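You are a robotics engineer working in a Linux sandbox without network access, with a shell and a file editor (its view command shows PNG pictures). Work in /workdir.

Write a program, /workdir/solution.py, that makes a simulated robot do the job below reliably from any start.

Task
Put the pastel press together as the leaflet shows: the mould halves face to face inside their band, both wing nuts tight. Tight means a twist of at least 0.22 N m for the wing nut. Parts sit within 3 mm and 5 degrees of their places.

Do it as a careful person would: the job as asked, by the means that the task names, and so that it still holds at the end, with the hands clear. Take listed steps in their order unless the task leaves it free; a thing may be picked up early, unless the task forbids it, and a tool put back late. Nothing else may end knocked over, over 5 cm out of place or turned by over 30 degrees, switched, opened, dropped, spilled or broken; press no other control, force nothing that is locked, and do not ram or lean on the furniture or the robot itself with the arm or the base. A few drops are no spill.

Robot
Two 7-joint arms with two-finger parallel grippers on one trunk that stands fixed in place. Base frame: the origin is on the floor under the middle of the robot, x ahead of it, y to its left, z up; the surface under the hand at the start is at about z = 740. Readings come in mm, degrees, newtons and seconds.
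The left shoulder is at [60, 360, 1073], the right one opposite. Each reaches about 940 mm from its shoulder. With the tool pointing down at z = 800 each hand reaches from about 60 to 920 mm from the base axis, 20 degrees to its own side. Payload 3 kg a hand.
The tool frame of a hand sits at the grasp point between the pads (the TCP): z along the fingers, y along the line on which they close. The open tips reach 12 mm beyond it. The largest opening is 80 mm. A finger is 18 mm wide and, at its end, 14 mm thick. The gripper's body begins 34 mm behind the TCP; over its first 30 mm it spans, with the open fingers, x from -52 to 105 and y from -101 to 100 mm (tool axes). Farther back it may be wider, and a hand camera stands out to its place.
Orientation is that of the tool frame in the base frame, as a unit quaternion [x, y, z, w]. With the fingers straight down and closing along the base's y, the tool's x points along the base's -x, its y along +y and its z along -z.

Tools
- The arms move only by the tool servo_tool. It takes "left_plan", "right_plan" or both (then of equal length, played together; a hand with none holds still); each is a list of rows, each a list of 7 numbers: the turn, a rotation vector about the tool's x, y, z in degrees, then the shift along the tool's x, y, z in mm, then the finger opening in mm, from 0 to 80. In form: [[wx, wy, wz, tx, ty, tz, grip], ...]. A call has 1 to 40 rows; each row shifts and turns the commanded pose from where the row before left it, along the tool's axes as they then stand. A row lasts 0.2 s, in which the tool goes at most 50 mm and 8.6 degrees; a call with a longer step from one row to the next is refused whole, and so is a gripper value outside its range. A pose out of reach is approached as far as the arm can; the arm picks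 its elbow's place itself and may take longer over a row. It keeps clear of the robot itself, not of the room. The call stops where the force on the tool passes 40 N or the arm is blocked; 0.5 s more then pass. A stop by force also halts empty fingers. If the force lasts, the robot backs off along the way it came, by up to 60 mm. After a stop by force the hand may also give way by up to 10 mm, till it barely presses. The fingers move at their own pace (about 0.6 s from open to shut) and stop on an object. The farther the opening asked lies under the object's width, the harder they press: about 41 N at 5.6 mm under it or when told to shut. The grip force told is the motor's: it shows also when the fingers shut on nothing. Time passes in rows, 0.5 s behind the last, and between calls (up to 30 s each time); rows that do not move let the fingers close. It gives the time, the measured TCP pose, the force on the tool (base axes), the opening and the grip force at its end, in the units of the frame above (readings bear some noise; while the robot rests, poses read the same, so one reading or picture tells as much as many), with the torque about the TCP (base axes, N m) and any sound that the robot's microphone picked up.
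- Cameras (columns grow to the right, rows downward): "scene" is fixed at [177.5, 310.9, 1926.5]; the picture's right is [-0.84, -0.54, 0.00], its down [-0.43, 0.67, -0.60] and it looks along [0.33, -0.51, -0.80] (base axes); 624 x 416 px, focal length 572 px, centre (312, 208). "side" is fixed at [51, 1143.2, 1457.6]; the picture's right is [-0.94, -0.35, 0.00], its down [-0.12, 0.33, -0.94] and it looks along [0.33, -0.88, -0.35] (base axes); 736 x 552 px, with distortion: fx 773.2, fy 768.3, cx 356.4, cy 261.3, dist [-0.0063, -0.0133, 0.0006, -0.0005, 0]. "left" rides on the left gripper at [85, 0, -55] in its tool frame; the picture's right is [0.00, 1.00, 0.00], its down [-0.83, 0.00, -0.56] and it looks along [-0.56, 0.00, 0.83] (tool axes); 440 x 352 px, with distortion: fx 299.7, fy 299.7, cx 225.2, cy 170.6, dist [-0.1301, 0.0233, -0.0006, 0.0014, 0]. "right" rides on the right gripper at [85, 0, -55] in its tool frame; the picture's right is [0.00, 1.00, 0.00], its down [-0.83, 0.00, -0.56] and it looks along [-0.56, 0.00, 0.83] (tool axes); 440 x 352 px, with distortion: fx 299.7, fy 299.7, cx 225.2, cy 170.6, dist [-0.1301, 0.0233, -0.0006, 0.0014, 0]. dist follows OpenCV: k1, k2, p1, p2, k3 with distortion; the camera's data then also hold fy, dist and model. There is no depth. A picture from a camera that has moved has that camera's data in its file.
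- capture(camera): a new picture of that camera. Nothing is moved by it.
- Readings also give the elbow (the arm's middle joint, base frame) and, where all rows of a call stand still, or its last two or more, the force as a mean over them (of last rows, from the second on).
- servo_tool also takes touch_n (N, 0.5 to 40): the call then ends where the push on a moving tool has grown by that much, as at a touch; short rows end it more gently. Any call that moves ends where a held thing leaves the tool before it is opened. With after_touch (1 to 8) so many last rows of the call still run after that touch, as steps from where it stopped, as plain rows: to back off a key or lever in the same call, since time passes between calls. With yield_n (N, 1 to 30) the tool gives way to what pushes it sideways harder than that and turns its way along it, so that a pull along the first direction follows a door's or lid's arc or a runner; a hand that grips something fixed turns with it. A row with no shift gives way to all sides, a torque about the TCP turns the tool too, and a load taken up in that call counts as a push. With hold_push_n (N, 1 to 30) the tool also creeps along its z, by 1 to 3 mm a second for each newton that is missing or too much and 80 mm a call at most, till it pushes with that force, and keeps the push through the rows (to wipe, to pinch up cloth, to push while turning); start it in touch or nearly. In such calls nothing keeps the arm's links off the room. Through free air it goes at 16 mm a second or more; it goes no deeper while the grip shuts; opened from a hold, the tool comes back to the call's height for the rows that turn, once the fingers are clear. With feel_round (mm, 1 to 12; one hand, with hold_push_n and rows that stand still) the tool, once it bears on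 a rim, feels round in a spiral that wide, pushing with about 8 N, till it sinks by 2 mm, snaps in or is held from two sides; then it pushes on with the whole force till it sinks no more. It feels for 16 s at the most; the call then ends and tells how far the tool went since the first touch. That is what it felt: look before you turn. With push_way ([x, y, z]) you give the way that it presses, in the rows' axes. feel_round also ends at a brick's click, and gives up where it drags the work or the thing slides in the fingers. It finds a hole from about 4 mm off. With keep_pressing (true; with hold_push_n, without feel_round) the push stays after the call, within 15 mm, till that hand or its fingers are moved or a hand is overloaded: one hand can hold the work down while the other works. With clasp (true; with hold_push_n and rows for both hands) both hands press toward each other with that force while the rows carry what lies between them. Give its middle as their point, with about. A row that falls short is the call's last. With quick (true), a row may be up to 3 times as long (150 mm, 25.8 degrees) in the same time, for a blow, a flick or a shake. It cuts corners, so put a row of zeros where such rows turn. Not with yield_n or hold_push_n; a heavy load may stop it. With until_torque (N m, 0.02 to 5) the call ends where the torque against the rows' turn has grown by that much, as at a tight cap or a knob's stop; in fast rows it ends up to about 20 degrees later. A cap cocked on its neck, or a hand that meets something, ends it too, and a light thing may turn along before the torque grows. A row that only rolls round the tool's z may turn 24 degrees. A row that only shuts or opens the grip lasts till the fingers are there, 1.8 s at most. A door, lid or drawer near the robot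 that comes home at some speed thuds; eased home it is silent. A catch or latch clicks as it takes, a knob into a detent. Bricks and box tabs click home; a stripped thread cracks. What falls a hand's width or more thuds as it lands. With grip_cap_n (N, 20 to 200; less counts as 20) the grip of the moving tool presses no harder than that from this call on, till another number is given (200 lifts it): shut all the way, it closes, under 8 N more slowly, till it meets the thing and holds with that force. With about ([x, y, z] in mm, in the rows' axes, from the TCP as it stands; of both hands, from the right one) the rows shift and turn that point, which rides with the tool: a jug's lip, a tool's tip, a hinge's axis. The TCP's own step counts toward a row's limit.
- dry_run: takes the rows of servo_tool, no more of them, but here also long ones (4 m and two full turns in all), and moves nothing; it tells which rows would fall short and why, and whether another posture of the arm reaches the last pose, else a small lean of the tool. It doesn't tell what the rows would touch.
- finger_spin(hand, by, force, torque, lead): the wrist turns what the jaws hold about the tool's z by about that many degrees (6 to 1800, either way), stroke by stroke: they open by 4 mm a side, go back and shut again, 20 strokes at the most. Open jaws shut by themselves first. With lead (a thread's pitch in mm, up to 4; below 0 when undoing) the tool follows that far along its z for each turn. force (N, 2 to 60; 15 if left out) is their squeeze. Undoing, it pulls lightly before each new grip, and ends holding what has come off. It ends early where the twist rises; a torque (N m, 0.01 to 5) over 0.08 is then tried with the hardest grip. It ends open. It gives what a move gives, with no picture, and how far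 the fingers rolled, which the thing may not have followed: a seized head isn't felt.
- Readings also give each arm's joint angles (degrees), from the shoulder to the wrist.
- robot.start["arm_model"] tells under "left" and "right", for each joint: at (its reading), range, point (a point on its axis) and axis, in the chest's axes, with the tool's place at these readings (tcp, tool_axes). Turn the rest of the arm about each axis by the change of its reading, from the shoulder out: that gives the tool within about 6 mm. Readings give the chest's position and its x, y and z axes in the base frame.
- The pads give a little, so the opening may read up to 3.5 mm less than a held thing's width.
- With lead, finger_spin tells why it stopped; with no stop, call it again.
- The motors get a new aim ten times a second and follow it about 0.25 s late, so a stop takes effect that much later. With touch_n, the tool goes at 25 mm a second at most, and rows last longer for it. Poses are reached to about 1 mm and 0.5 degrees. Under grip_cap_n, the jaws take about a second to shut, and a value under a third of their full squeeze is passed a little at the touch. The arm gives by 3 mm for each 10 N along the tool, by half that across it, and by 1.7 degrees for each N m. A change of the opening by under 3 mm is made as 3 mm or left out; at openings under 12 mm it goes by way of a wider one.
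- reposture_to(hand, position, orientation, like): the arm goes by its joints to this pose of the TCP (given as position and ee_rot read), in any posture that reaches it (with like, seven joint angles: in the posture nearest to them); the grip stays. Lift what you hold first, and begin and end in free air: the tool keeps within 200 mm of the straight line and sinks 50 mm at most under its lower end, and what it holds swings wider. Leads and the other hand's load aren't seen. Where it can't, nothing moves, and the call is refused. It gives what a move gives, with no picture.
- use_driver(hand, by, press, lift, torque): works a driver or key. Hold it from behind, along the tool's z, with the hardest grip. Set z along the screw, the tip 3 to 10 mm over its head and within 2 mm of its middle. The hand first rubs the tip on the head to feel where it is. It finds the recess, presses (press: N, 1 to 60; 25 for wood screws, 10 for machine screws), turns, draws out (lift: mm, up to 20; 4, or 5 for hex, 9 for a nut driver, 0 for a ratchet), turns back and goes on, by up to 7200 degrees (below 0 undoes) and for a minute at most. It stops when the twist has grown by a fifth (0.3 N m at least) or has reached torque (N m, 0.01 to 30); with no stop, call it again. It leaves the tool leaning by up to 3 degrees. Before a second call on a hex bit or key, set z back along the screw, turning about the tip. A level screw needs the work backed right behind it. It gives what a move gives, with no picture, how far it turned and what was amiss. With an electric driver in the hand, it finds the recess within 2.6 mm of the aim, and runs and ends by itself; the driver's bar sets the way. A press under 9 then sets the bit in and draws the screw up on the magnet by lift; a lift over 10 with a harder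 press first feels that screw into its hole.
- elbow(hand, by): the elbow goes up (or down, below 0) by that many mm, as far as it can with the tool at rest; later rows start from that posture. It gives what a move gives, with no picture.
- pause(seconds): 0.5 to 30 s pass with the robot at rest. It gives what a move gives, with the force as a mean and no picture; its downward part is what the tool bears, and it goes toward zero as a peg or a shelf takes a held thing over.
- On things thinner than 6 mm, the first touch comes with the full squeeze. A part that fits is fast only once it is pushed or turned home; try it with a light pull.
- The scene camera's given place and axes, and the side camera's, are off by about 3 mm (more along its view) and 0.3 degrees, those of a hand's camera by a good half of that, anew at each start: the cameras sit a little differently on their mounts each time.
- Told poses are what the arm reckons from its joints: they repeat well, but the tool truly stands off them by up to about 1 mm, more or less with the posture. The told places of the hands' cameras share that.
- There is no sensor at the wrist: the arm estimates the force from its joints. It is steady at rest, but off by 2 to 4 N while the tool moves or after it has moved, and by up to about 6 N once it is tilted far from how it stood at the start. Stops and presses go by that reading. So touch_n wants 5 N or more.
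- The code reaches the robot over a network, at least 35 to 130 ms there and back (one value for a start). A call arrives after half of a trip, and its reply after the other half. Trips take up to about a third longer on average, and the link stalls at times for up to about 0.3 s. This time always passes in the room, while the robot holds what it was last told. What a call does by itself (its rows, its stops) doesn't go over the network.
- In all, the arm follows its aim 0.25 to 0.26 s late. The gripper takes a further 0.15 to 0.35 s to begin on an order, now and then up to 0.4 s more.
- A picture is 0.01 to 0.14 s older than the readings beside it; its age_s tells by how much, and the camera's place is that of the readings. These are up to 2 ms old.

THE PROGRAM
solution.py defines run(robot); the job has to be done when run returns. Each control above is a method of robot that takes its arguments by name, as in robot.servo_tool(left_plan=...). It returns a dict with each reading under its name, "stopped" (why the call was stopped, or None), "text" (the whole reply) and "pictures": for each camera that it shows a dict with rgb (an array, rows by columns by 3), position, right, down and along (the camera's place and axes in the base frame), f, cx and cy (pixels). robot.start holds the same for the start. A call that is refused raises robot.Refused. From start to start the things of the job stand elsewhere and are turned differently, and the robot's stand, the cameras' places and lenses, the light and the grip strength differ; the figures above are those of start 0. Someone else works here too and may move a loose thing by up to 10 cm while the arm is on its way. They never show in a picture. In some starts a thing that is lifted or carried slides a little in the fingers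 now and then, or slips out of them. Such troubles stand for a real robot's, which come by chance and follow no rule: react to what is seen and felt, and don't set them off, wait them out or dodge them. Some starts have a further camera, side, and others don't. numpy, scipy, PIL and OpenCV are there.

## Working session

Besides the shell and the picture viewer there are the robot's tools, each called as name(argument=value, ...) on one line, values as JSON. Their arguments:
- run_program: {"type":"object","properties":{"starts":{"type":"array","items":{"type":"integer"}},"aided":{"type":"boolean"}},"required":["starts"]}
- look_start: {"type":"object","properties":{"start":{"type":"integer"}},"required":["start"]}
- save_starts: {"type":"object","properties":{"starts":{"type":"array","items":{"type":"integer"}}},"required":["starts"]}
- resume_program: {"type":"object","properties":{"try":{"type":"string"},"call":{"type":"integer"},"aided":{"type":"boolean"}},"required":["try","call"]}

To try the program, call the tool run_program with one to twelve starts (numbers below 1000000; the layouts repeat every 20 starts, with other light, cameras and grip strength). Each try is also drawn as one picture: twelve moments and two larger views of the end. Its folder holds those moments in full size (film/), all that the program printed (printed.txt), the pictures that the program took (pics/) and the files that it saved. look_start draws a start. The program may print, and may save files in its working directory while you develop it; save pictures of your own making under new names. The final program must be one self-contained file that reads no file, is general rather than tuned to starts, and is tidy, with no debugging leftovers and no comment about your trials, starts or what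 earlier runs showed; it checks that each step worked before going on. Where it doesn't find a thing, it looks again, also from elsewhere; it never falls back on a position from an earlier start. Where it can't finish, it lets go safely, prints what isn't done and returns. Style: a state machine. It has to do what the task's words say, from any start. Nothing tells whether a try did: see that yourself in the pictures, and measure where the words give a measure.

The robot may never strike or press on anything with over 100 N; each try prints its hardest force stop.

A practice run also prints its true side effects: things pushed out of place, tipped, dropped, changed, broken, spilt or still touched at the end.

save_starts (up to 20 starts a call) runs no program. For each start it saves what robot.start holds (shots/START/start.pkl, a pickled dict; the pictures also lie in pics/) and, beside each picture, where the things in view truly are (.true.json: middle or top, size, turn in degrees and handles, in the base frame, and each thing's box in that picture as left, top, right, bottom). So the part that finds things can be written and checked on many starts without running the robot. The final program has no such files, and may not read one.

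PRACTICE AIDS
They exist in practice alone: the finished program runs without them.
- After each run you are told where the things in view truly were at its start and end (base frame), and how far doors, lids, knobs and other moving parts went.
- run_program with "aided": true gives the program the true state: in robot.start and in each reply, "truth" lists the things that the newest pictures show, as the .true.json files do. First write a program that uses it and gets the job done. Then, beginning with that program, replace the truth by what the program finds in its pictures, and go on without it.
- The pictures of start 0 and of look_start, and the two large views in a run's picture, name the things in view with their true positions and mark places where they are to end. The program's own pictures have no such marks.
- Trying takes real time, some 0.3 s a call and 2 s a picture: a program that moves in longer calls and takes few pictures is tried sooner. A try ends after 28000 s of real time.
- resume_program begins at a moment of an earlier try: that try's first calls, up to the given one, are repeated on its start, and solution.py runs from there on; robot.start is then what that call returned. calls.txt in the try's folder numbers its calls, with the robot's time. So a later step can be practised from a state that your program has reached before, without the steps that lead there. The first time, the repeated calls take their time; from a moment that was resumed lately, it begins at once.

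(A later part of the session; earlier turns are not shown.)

```bash
cd /workdir && python3 - <<'E'
import cv2,glob,numpy as np
a=sorted(glob.glob('/workdir/runs/043_start70/pics/*.png'))[-2:]
b=sorted(glob.glob('/workdir/runs/043_start68/pics/*.png'))[-20:]
fs=a+b[:3]+b[-1:]
ims=[cv2.putText(cv2.imread(f),f.split('/')[-3][-2:]+' '+f.split('/')[-1],(4,16),0,.6,(0,255,255),2) for f in fs]
cv2.imwrite('/workdir/tmp/m.png',np.vstack([np.hstack(ims[:3]),np.hstack(ims[3:6])]))
E
ls runs/043_start70/pics | grep png | tail -32 | tr '\n' ' '
```

```text
420_right.png 423_right.png 430_right.png 432_right.png 435_right.png 445_right.png 451_right.png 453_right.png 457_right.png 459_right.png 464_right.png 466_right.png 470_right.png 472_right.png 477_right.png 479_right.png 483_right.png 485_right.png 490_right.png 492_right.png 496_right.png 498_right.png 503_right.png 505_right.png 509_right.png 511_right.png 515_right.png 518_right.png 523_right.png 525_right.png 529_right.png 531_right.png 
```

View /workdir/tmp/m.png

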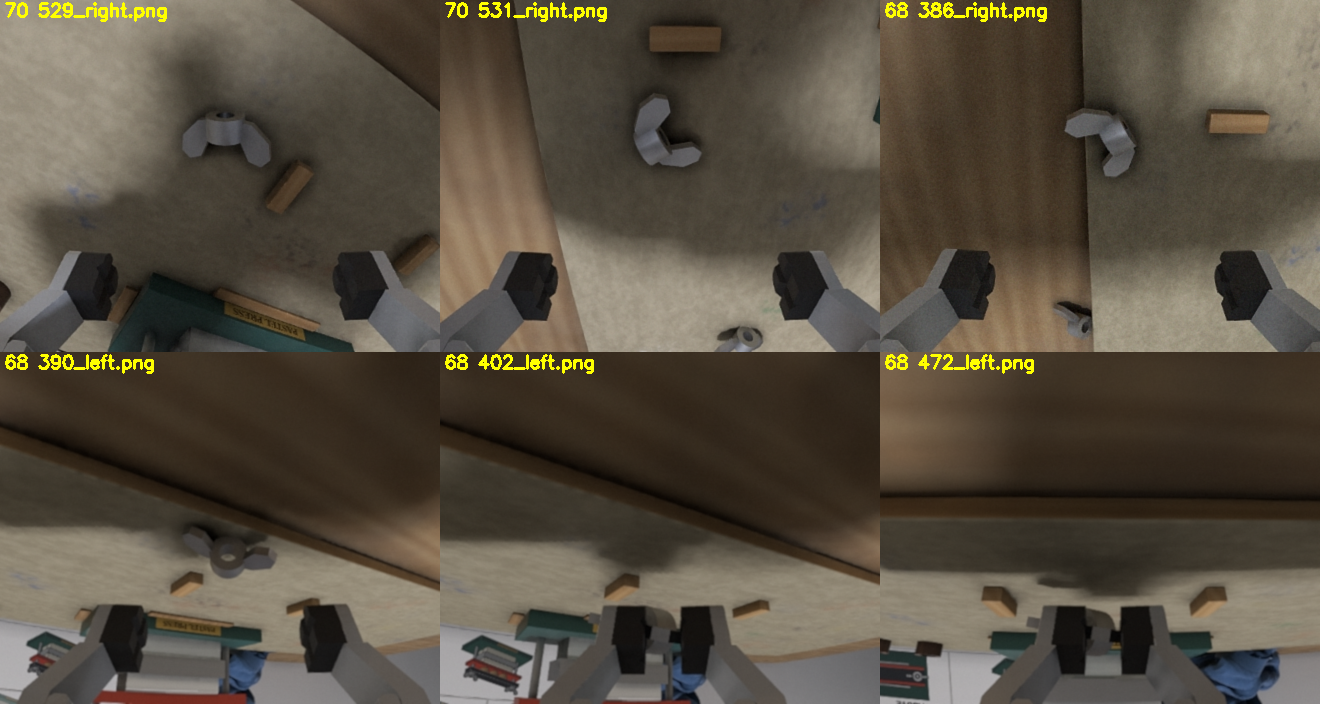

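```bash
cd /workdir && wc -l src/* && cat dev/ed.py && cat dev/final.py && free -m && nproc
```

```text
   18 src/a_head.py
  189 src/b_geom.py
  204 src/c_parts.py
  209 src/d_view.py
   95 src/e_bench.py
  260 src/f_arm.py
  172 src/g_find.py
  255 src/h_plan.py
  547 src/i_job.py
 1949 total
def sub(f,a,b):
    import glob
    f=glob.glob(f'/workdir/src/{f}_*.py')[0]
    s=open(f).read(); assert s.count(a)==1,(f,a,s.count(a)); open(f,'w').write(s.replace(a,b))
def span(f,a,b,new):
    import glob
    f=glob.glob(f'/workdir/src/{f}_*.py')[0]
    s=open(f).read(); i=s.index(a); j=s.index(b,i+1) if b else len(s); open(f,'w').write(s[:i]+new+s[j:])
import glob,re,ast
s=''.join(open(f).read() for f in sorted(glob.glob('/workdir/src/[a-z]_*.py')))
s=s.replace('    def note(self, *_):\n        pass\n\n','')
s=re.sub(r'^ *self\.note\(.*\)\n','',s,flags=re.M)
assert 'note' not in s
ast.parse(s); open('/workdir/solution.py','w').write(s)
t=ast.parse(s); names={}
for n in ast.walk(t):
    if isinstance(n,ast.Name): names[n.id]=names.get(n.id,0)+isinstance(n.ctx,ast.Load)
    if isinstance(n,ast.Attribute): names[n.attr]=names.get(n.attr,0)+isinstance(n.ctx,ast.Load)
print('unused:',[k for k,v in names.items() if not v and k!='_'],[n.name for n in ast.walk(t) if isinstance(n,(ast.FunctionDef,ast.ClassDef)) and not names.get(n.name) and not n.name.startswith('__')])
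print(len(s.split('\n')),'lines; long:',[i+1 for i,l in enumerate(s.split('\n')) if len(l)>120])
               total        used        free      shared  buff/cache   available
Mem:            3984         366        3525          13         325        3618
Swap:              0           0           0
2
```

```bash
cd /workdir && cat src/i_job*
```

```text
# ---------------------------------------------------------------------------------- the job

# The second half can't go into the pocket while a finger is beside the first: it waits on the rim.
ON_RIM = pose([0, 19.5, BED_TOP])
# A plate that catches on the tip of one stud wedges about here.
ON_TIPS = pose([0, 0, STUD_TOP - 14])
# Parts come to the press at least this high over the board, from this far in front of it.
CARRY, BEFORE_PRESS = 79, 100
# How firmly a fit holds to its guess, for a part in the fingers and for one in the press.
IN_HAND, IN_PRESS = (0.5, 20, 0.5, 20, 0.5, 20), (2, 2, 8, 3000, 3000, 20)
# The thread's pitch, how far a nut drops onto a stud, and its height over the bar before tightening.
PITCH, LEAD_IN, CLEAR_OF_BAR = 1.25, 6.5, 1.1
# The opening that drives a nut's wings, their angle to the hand as it does, and the opening that passes them.
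FORK, FORK_LAG, CLEAR_OF_WINGS = 28, 50, 56
# The twist in N m that a nut has to withstand: the task's 0.22 and a margin for the reading.
TIGHT = 0.35
MOST_SETBACKS, MOST_ROUNDS = 16, 22


class Job:
    """The state machine: each state is a method that returns the next state."""

    def __init__(self, robot):
        self.robot, self.bench = robot, Bench()
        self.right, self.left = self.arms = [Arm(robot, side, self.bench) for side in ("right", "left")]
        self.steps = [(kind, seat) for kind in KIT for seat in kind.seats]
        self.part = self.take = self.stand_up = None
        self.surveys = self.setbacks = self.rounds = self.misses = self.proofs = 0

    def run(self):
        state = self.survey
        while state:
            try:
                state = state()
            except (Setback, ValueError, self.robot.Refused) as trouble:
                print(f"setback in {state.__name__}: {trouble}")
                self.setbacks += 1
                way_out = self.finish if self.setbacks > MOST_SETBACKS else self.recover
                state = {self.finish: self.let_go, self.let_go: None}.get(state, way_out)
        for kind, _ in self.steps:
            print(f"not done: a {kind.name} is not in its place")
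        print("not done: the wing nuts are not both proved tight" if self.proofs < 3 else "done")

    # Helpers

    @property
    def seat(self):
        """Where the present part is to be let go, in the bed's axes."""
        seat = next(seat for kind, seat in self.steps if kind is self.part.kind)
        return ON_RIM if seat is HALF.seats[1] else seat

    def hemmed_in(self, part):
        """Whether a part lies behind the bed, where the press will stand in the hand's way."""
        x, y, _ = apply(inv(self.bench.bed.pose), part.middle)
        return abs(x) < 110 and y > 50 and not self.bench.built(GUIDE)

    def use(self, arm):
        """Get the other arm out of the way, and this one ready."""
        for other in self.arms:
            if other is not arm:
                other.park()
        arm.unwind()
        return arm

    def enter(self, kind, wanted, found):
        """Put the sure ones of some sightings on the bench's list."""
        for like, T in found:
            if like > SEEN and len(self.bench.loose(kind)) < wanted and vacant(self.bench, kind, T):
                self.bench.parts.append(Part(kind, T))
                self.note("found " + kind.name, like, T)

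    def is_at(self, part, seat, slack=(2.2, 2.2, 2.2), turned=4):
        """Whether a part stands at a pose on the bed. A round part may be turned any way, and a nut
        may be anywhere on its stud. Nothing can sink below its seat, so a low reading counts half."""
        there = inv(self.bench.bed.pose) @ part.pose
        if part.kind is NUT:
            seat, slack = shifted(seat, 5 * Z), (3, 3, 5)
        for T in (there @ twin for twin in part.kind.twins):
            tilt = angle(T[:3, 2], Z)
            askew = tilt / 2 if part.kind.slack else max(1.6 * tilt, apart(T, seat)[1])
            x, y, z = (T - seat)[:3, 3]
            if np.all(np.abs([x, y, max(z, z / 2)]) < slack) and askew < turned:
                part.pose = self.bench.bed.pose @ T
                return True
        return False

    def verdict(self):
        """The next state if the present part is in its place or nearly so; else None."""
        part, seat = self.part, self.steps[0][1]
        if self.is_at(part, seat):
            return self.tick_off
        if self.seat is ON_RIM and self.is_at(part, ON_RIM, (2.2, 5, 2.2), 6):
            return self.join
        if self.seat is ON_RIM and part.tilt > 2 and self.is_at(part, seat, (8, 2.2, 7), 12):
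            return self.settle
        if part.kind in PLATES and part.tilt > 3 and self.misses % 3 < 2 and self.is_at(part, ON_TIPS, (4, 4, 12), 28):
            return self.unjam
        return None

    def sight_held(self, arm):
        """See how the part lies in the fingers now. Gives the view."""
        part, view = self.part, arm.look()
        axes = view.tool[:3, :3]
        turns = [turn(axes[:, 1], a) for a in np.arange(-9, 9.1, 1) * min(3, 100 / part.kind.shape.radius)]
        like, T = seek(part.kind.shape, part.pose, [view], self.bench.sights(part),
                       lattice((8, 0, 8), 0.8, axes), turns, stiff=IN_HAND, axes=axes)
        self.note("hand", like, T)
        if like < 0.18 or abs(arm.gap - self.take.grip.width) > 5:
            raise Setback(f"the {part.kind.name} isn't in the fingers as it should be")
        part.pose, arm.held[part] = T, inv(view.tool) @ T
        return view

    def sight_press(self, views, *kinds):
        """Correct the bed's pose, and that of the parts of these kinds on it, from near views."""
        bench = self.bench

        def seek_bed(shifts, turns):
            return seek(BED.shape, bench.bed.pose, views, bench.sights(bench.bed), shifts, turns, stiff=IN_PRESS)
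        like, T = seek_bed(lattice((2, 2, 2.5), 0.5), [np.eye(3)])
        if like < 0.55:
            far_like, far = seek_bed(lattice((15, 15, 0), 1.5), [turn(Z, a) for a in both_ways(0, 1, 2, 3)])
            if far_like > max(0.5, like + 0.1):
                like, T = far_like, far
        self.note("bed", like, T)
        if like > 0.35:
            bench.place_bed(T)
        for part in bench.built(*kinds):
            part.pose = fit(part.kind.shape, part.pose, views, bench.sights(part), IN_PRESS)

    def put_down(self, arm, T):
        """Leave the held part at a pose on the ground."""
        part = self.part
        arm.travel(shifted(T @ inv(arm.held[part]), 18 * Z))
        self.sight_held(arm)
        arm.move(shifted(T @ inv(arm.held[part]), 14 * Z), 5)
        if arm.feel(-Z, (arm.tool - T @ inv(arm.held[part]))[2, 3] + 1) > 12:
            self.bench.blocked.append(T)
            raise Setback("something is in the way where the part was to go")
        arm.held = {}
        arm.set_opening(self.take.opening)
        arm.back_off()

    def over_stud(self, nut, yaw):
        return pose(apply(self.bench.bed.pose, nut.seat[:3, 3] + 16 * Z), downward(yaw))

    def play(self, nut):
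        """How far a nut on its stud still stands above its seat."""
        return (inv(self.bench.bed.pose) @ nut.pose - nut.seat)[2, 3]

    def straddle(self, nut):
        """See how a nut stands on its stud, and bring the open fingers down on both sides of it."""
        arm = self.use(self.right)
        arm.opening = CLEAR_OF_WINGS
        view = arm.look_from(shifted(self.over_stud(nut, 30), APPROACH * Z))
        self.sight_press([view])
        turns = [turn(Z, a) for a in range(-90, 90, 6)]
        like, nut.pose = seek(NUT.shape, nut.pose, [view], self.bench.sights(nut),
                              lattice((0, 0, 6), 0.8), turns, stiff=(20, 20, 0, 3000, 3000, 0))
        self.note("straddle", like, nut.pose)
        T = self.over_stud(nut, 30)
        arm.move(shifted(T, 25 * Z))
        if like < 0.3 or arm.feel(-Z, (arm.tool - T)[2, 3], 10, 4) > 3:
            raise Setback("the wing nut isn't on its stud")

    def wrist_yaw(self):
        """The right hand's yaw, counted so that it never passes the wrist's blind side."""
        return 20 + wrap(yaw_and_lean(self.right.aim[:3, :3])[0] - 20)

    def sweep(self, nut, yaw, step, **options):
        """Turn the right hand about a nut's stud, to a yaw."""
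        yaws = np.linspace(self.wrist_yaw(), yaw, int(abs(yaw - self.wrist_yaw()) / step) + 2)[1:]
        return self.right.servo([self.over_stud(nut, a) for a in yaws], **options)

    def wind(self, nut, most, gently):
        """One stroke of at most so many degrees, with the fingers as a fork on a nut's wings.
        Gives the twist that the nut withstood."""
        arm = self.right
        touch = 13 + wrap(heading(nut.pose[:3, 0]) - FORK_LAG - 13, 180)
        end = max(touch - most, -95)
        self.sweep(nut, touch + 18, 22.5)
        arm.set_opening(FORK)
        idle = arm.torque[2]
        for tries in range(10):
            ended = self.sweep(nut, end, 1 if gently else 17, until_torque=0.22 if gently else 0.3)
            if tries and not ended and arm.torque[2] - idle < TIGHT:
                self.sweep(nut, self.wrist_yaw() - 1.5, 1)
            gently, loaded = True, arm.torque[2]
            if ended or loaded - idle > TIGHT + 0.07:
                break
        turned = max(0, touch - self.wrist_yaw())
        nut.pose = nut.pose @ pose(-PITCH * turned / 360 * Z, turn(Z, -turned))
        arm.set_opening(CLEAR_OF_WINGS)
        self.note("twist", loaded - arm.torque[2], nut.pose)
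        return loaded - arm.torque[2]

    def note(self, *_):
        pass

    # States

    def survey(self):
        """Look over the whole table, each time from other places, and find what is still loose."""
        bench, views = self.bench, []
        aside, yaw = [(0, 0), (-60, 25), (60, -25)][self.surveys % 3]
        self.surveys += 1
        for arm, lanes in ((self.left, (10, 170)), (self.right, (-150, -310, -470, -630))):
            self.use(arm).set_opening(80)
            places = [(570, y, 10) for y in lanes] + [(790, y, 25) for y in lanes[::-1]]
            goals = [arm.aimed_at(np.array([x, y + aside, TABLE + 10]), 320, yaw, slant) for x, y, slant in places]
            seen = [arm.look_from(T) for T in goals if arm.can_go(T)]
            arm.calibrate(seen)
            views += seen
        overhead = Overhead(views, (400, -820), (930, 280))
        if bench.bed is None:
            bench.bed = find_bed(overhead, views)
            if bench.bed is None:
                raise Setback("the bed is not to be seen")
            bench.parts.append(bench.bed)
            bench.parts.append(find_leaflet(bench, views))
        bench.parts = [part for part in bench.parts if part not in bench.loose()]
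        for kind in KIT:
            wanted = sum(step[0] is kind for step in self.steps)
            if wanted:
                self.enter(kind, wanted, sightings(bench, [overhead], views, kind, kind.stances, 5 * wanted + 3))
        for kind in KIT if self.surveys > 1 else ():
            wanted = sum(step[0] is kind for step in self.steps)
            if len(bench.loose(kind)) < wanted:
                self.enter(kind, wanted, odd_sightings(bench, overhead, views, kind))
        return self.survey if len(bench.loose()) < len(self.steps) and self.surveys == 1 else self.next_part

    def next_part(self):
        """Choose the handiest part for the leaflet's next step."""
        if not self.steps:
            return self.run_down
        if self.bench.bed is None or not self.bench.loose(self.steps[0][0]):
            if self.surveys >= 6:
                return self.finish
            return self.survey
        early = [part for part in self.bench.loose(PLUNGER, NUT)
                 if self.hemmed_in(part) and not part.snags and self.rounds < 8]
        self.part = min(early or self.bench.loose(self.steps[0][0]), key=lambda part: (
            np.linalg.norm(part.middle - self.bench.bed.middle) + 500 * (part.tilt > 45) + 1000 * part.snags))
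        return self.locate

    def locate(self):
        """Take two near views of the part."""
        part = self.part
        self.rounds += 1
        if self.rounds > MOST_ROUNDS:
            return self.finish
        _, poses, arm = max(((*viewpoints(arm, part), arm) for arm in self.arms),
                            key=lambda option: option[0] + 0.2 * (option[2] is self.right))
        if not poses:
            return self.search
        self.use(arm).opening = 80
        views = [arm.look_from(T) for T in sorted(poses, key=lambda T: apart(T, arm.tool)[1])]
        like, T = recognise(self.bench, part, views, 70)
        self.note("locate", like, T)
        if like < SEEN:
            return self.search
        moved, part.pose = np.linalg.norm(apply(T, part.kind.shape.middle) - part.middle), T
        if self.bench.over_bed(part.middle):
            self.sight_press(views)
        return self.locate if moved > 30 else self.choose

    def search(self):
        """Look for the part around the place where it was, or else all over the table."""
        part, views = self.part, []
        arm = self.use(self.left if part.middle[1] > -30 else self.right)
        arm.opening = 80
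        for aside, slant in itertools.product((-70, 70), (12, 30)):
            x, y = part.middle[:2] + [3 * (slant - 21), aside]
            T = arm.aimed_at(np.array([x, y, TABLE]), 320, 0, slant)
            if arm.can_go(T):
                views.append(arm.look_from(T))
        like, T = recognise(self.bench, part, views, 170)
        self.note("search", like, T)
        if like < SEEN:
            self.bench.parts.remove(part)
            return self.survey if self.surveys < 6 else self.finish
        part.pose = T
        return self.locate

    def choose(self):
        """Build the part in if a grip allows it; else stand it up, move it or push it free first."""
        part, kind = self.part, self.steps[0][0]
        if part.kind is not kind and not self.hemmed_in(part):
            self.rounds = 0
            return self.next_part
        if part.kind is kind and (state := self.verdict()):
            return state
        self.take = direct_take(self.right, part, self.seat) if part.kind is kind else None
        self.stand_up = None
        leaning = part.kind is NUT and min(abs(part.tilt - tilt) for tilt in (0, 90, 120)) > 10
        for stand_up in () if leaning else (True, False) if part.tilt > 45 else (True,):
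            if not self.take:
                self.take, self.stand_up = staging_take(self.arms, part, self.seat, stand_up), stand_up
        if self.take and not (part.tilt > 45 and self.misses % 3 == 2):
            return self.pick
        return self.push

    def push(self):
        """Push a part that can't be gripped into the open."""
        part, plan = self.part, shove(self.arms, self.part)
        self.misses = 0
        if plan is None:
            part.snags += 1
            raise Setback(f"there is no way to get at the {part.kind.name}")
        arm, A, B = plan
        self.use(arm).set_opening(0)
        arm.travel(shifted(A, 25 * Z))
        if arm.feel(-Z, (arm.tool - A)[2, 3], 8, 3) < 3:
            start = arm.tool[:3, 3]
            arm.feel(unit((B - A)[:3, 3]), SHOVE, 9, 4)
            part.pose = shifted(part.pose, 0.9 * (arm.tool[:3, 3] - start) * [1, 1, 0])
        arm.move(shifted(arm.aim, APPROACH * Z), 10)
        return self.locate

    def pick(self):
        """Grip the part, lift it and see how it lies in the fingers."""
        part, take = self.part, self.take
        arm, shape = self.use(take.arm), part.kind.shape
        arm.set_opening(take.opening)
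        if part.kind in PLATES and self.stand_up is None:
            # Once it is in the hand, a plate hides the bed from the camera.
            self.sight_press([arm.look_from(shifted(self.bench.bed.pose @ self.seat @ take.grip.tool, 70 * Z))])
        view = arm.look_from(backed(take.tool, APPROACH))
        T = fit(shape, part.pose, [view], self.bench.sights(part), (1, 1, 50, 3000, 3000, 1))
        like = likeness(shape, T, [view], self.bench.sights(part))
        self.note("pick", like, T)
        if like < 0.35:
            return self.locate
        tool, held = T @ inv(part.pose) @ take.tool, take.in_hand(part)
        part.pose = T
        self.misses += 1
        for distance in (33, 27):
            arm.move(backed(tool, distance))
        if arm.feel(tool[:3, 2], (tool - arm.tool)[:3, 3] @ tool[:3, 2], 9, 3.5) > 3:
            raise Setback(f"the fingers met something on their way to the {part.kind.name}")
        arm.grip(take.grip.width)
        if abs(arm.gap - take.grip.width) > 4.5:
            raise Setback(f"the fingers missed the {part.kind.name}")
        arm.held[part] = inv(take.grip.tool) if self.stand_up is None else held
        if arm.feel(Z, 30, 15, 5) > 5:
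            arm.held = {}
            raise Setback(f"the {part.kind.name} didn't come up")
        self.sight_held(arm)
        self.misses = 0
        return self.build_in if self.stand_up is None else self.set_down

    def set_down(self):
        """Leave the part where it can be gripped better."""
        arm, part = self.take.arm, self.part
        T = good_landing(arm, self.right, part, self.seat, arm.held[part], self.take.opening,
                         free_spots(self.bench, part), self.stand_up)
        if T is None:
            raise Setback(f"there is no place to set the {part.kind.name} down as it is held")
        self.put_down(arm, T)
        part.pose = stood(self.bench, part.kind, T) if self.stand_up else T
        return self.locate

    def build_in(self):
        """Bring the part in from the front and lower it; where it catches, lift it and look again."""
        arm, part, bench, seat = self.right, self.part, self.bench, self.seat
        entry = 0 if seat is ON_RIM else part.kind.entry
        mates = [HALF] if part.kind is BAND else [GUIDE] if part.kind is PLUNGER else []
        home = part.kind.entry - LEAD_IN if part.kind is NUT else 0

        def goal(height):
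            T = bench.bed.pose @ seat
            strays = [(mate.pose @ inv(mate.seat) @ seat - T)[:3, 3] * [1, 1, 0] for mate in bench.built(*mates)]
            return shifted(T, height * Z + sum(strays) / max(1, len(strays))) @ inv(arm.held[part])
        arm.travel(shifted(goal(max(entry + 11, CARRY - seat[2, 3])), -BEFORE_PRESS * bench.bed.pose[:3, 1]))
        arm.travel(goal(entry + 11))
        for _ in range(4):
            self.sight_press([self.sight_held(arm)], *mates)
            way_in = hand(goal(home), self.take.grip.width + RELEASE)
            if clearance(way_in, bench.obstacles(part)) < -1 or angle(goal(0)[:3, 2], -Z) > 18:
                raise Setback(f"the {part.kind.name} has slid too far in the fingers")
            for height in (6, 2.5):
                arm.move(goal(entry + height))
            if arm.slide_in(goal(home)[2, 3]):
                break
            arm.feel(Z, (goal(entry + 11) - arm.tool)[2, 3], 20, 4)
        else:
            raise Setback(f"the {part.kind.name} doesn't go in")
        if part.kind is NUT:
            return self.start_thread
        arm.held = {}
        arm.set_opening(self.take.grip.width + RELEASE)
        arm.move(shifted(arm.aim, APPROACH * Z), 10)
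        return self.check_seat

    def check_seat(self):
        """See that the part has stayed where it was let go."""
        part, view = self.part, self.right.look()
        self.sight_press([view])
        tilts = [turn(part.pose[:3, 1], a) for a in (both_ways(0, 3.5) if part.kind is HALF else (0,))]
        like, T = seek(part.kind.shape, part.pose, [view], self.bench.sights(part),
                       lattice((3, 3, 6), 1), tilts, stiff=(0.5, 0.5, 2, 20, 20, 0.5))
        self.note("seat", like, T)
        if like < 0.4:
            return self.locate
        part.pose = T
        return self.verdict() or self.locate

    def join(self):
        """Squeeze the second half off the rim against the first, so that it drops into the pocket."""
        arm, bed = self.use(self.right), self.bench.bed

        def astride(gap, height=52):
            return bed.pose @ pose([15.5, (gap - 36) / 2, height], downward(180))
        arm.set_opening(72)
        arm.travel(astride(54, 95))
        if arm.feel(-Z, (arm.tool - astride(54))[2, 3], 9, 4) > 3:
            raise Setback("the fingers didn't get down beside the halves")
        for opening in (58, 52, 46, 40, 36):
            arm.opening = opening
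            arm.servo([astride(opening)] * 3)
        for opening in (0, 42, 0):
            arm.set_opening(opening)
        joined = abs(arm.gap - 36) < 2.5
        arm.set_opening(50)
        arm.move(shifted(arm.aim, APPROACH * Z), 10)
        for half, seat in zip(self.bench.built(HALF) + [self.part], HALF.seats):
            half.pose = bed.pose @ seat
        return self.check_seat if joined else self.locate

    def settle(self):
        """With a fingertip on its top, draw the second half along till its high end is off the rim."""
        arm, bed = self.use(self.right), self.bench.bed
        along = np.sign(self.part.pose[:3, 2] @ bed.pose[:3, 0]) * bed.pose[:3, 0]
        arm.set_opening(0)
        arm.travel(bed.pose @ pose([15.5, 15, 96], downward(180)))
        arm.feel(-Z, 20)
        arm.servo([shifted(arm.aim, s * along) for s in np.arange(0, 8, 0.5)], hold_push_n=8)
        arm.move(shifted(arm.tool, APPROACH * Z), 10)
        return self.locate

    def unjam(self):
        """Take a plate that is wedged askew on the studs by its low end, level it and start it down."""
        arm, part = self.use(self.right), self.part
        holes = apply(part.pose, part.kind.shape.middle + np.outer(STUDS, X))
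        low, high = sorted(holes, key=itemgetter(2))
        width = part.kind.grips[0].width
        self.misses += 1
        arm.set_opening(width + 14)
        arm.travel(pose(low + 33 * Z, downward(heading(self.bench.bed.pose[:3, 0]))))
        if arm.feel(-Z, 26, 9, 3.5) > 3:
            raise Setback(f"the fingers met something on their way to the {part.kind.name}")
        arm.grip(width)
        levelled = pose(high, swing(low - high, (low - high) * [1, 1, 0])) @ pose(-high) @ arm.aim
        if arm.servo(between(arm.aim, levelled, step=1.5), touch_n=20):
            arm.slide_in(arm.tool[2, 3] - 14)
        arm.set_opening(width + 14)
        arm.move(shifted(arm.aim, APPROACH * Z), 10)
        return self.locate

    def start_thread(self):
        """Turn the nut onto the thread by its wing tips, half a turn."""
        arm, stud = self.right, pose(apply(self.bench.bed.pose, self.seat[:3, 3]))
        arm.servo([stud @ pose(-PITCH * a / 360 * Z, turn(Z, -a)) @ inv(stud) @ arm.aim
                   for a in np.arange(7.5, 181, 7.5)], until_torque=0.5)
        arm.held = {}
        arm.set_opening(CLEAR_OF_WINGS)
        arm.move(shifted(arm.aim, APPROACH * Z), 10)
        return self.check_seat

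    def tick_off(self):
        """Count the part as built in."""
        kind, self.part.seat = self.steps.pop(0)
        self.rounds = self.misses = 0
        print(f"{kind.name} is in")
        return self.next_part

    def run_down(self):
        """Wind both nuts down till they are just clear of the bar. One alone would tip the bar."""
        for nut in self.bench.built(NUT):
            self.straddle(nut)
            for _ in range(16):
                if self.play(nut) < CLEAR_OF_BAR + 0.1:
                    break
                if self.wind(nut, (self.play(nut) - CLEAR_OF_BAR) * 360 / PITCH, False) > TIGHT:
                    break
            self.right.move(shifted(self.right.aim, APPROACH * Z), 10)
        return self.tighten

    def tighten(self):
        """Give the nuts half a turn each, in turn, till they have withstood the twist three times running."""
        nuts = self.bench.built(NUT)
        self.rounds += 1
        nut = nuts[self.rounds % len(nuts)]
        self.straddle(nut)
        if self.play(nut) > 2 * PITCH and self.rounds < 8:
            self.right.move(shifted(self.right.aim, APPROACH * Z), 10)
            return self.run_down
        goal = self.play(nut) - PITCH / 2
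        firm = self.wind(nut, 180, True) > TIGHT
        if not firm and self.play(nut) > goal + 0.1:
            firm = self.wind(nut, (self.play(nut) - goal) * 360 / PITCH, True) > TIGHT
        self.right.move(shifted(self.right.aim, APPROACH * Z), 10)
        self.proofs = self.proofs + 1 if firm else 0
        return self.finish if self.proofs == 3 or self.rounds > 24 else self.tighten

    def free_hands(self):
        """Set down what a hand still holds, and draw the hands back."""
        for arm in self.arms:
            part = next(iter(arm.held), None)
            if part:
                arm.set_opening(0)
            if part and arm.gap > 8 and arm.feel(Z, 25 + part.kind.entry, 15, 4) < 5 and arm.gap > 8:
                places = landings(arm, part, arm.held[part], self.take.opening, free_spots(self.bench, part), False)
                self.put_down(arm, next(places, self.take.tool @ arm.held[part]))
            elif apart(arm.tool, arm.parked)[0] > 30:
                if part:
                    part.pose = self.bench.fallen(part)
                arm.held = {}
                if arm.opening == 0 and arm.gap > 3 or arm.opening == FORK:
                    arm.set_opening(min(80, arm.gap + (28 if arm.opening else 8)))
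                arm.back_off()

    def recover(self):
        """After a setback: empty the hands, and take up the leaflet's step afresh."""
        self.free_hands()
        return self.next_part

    def finish(self):
        """Leave the bench with empty hands."""
        if self.proofs < 3:
            self.free_hands()
        for arm in self.arms:
            arm.park()

    def let_go(self):
        """The last resort: lower what is held till it rests on something, and rise clear of it."""
        for arm in self.arms:
            if arm.held:
                arm.feel(-Z, arm.tool[2, 3] - TABLE - 12, 7, 5)
                arm.held = {}
                arm.set_opening(min(80, arm.gap + 10))
            arm.move(shifted(arm.tool, APPROACH * Z), 10)


def run(robot):
    Job(robot).run()
```

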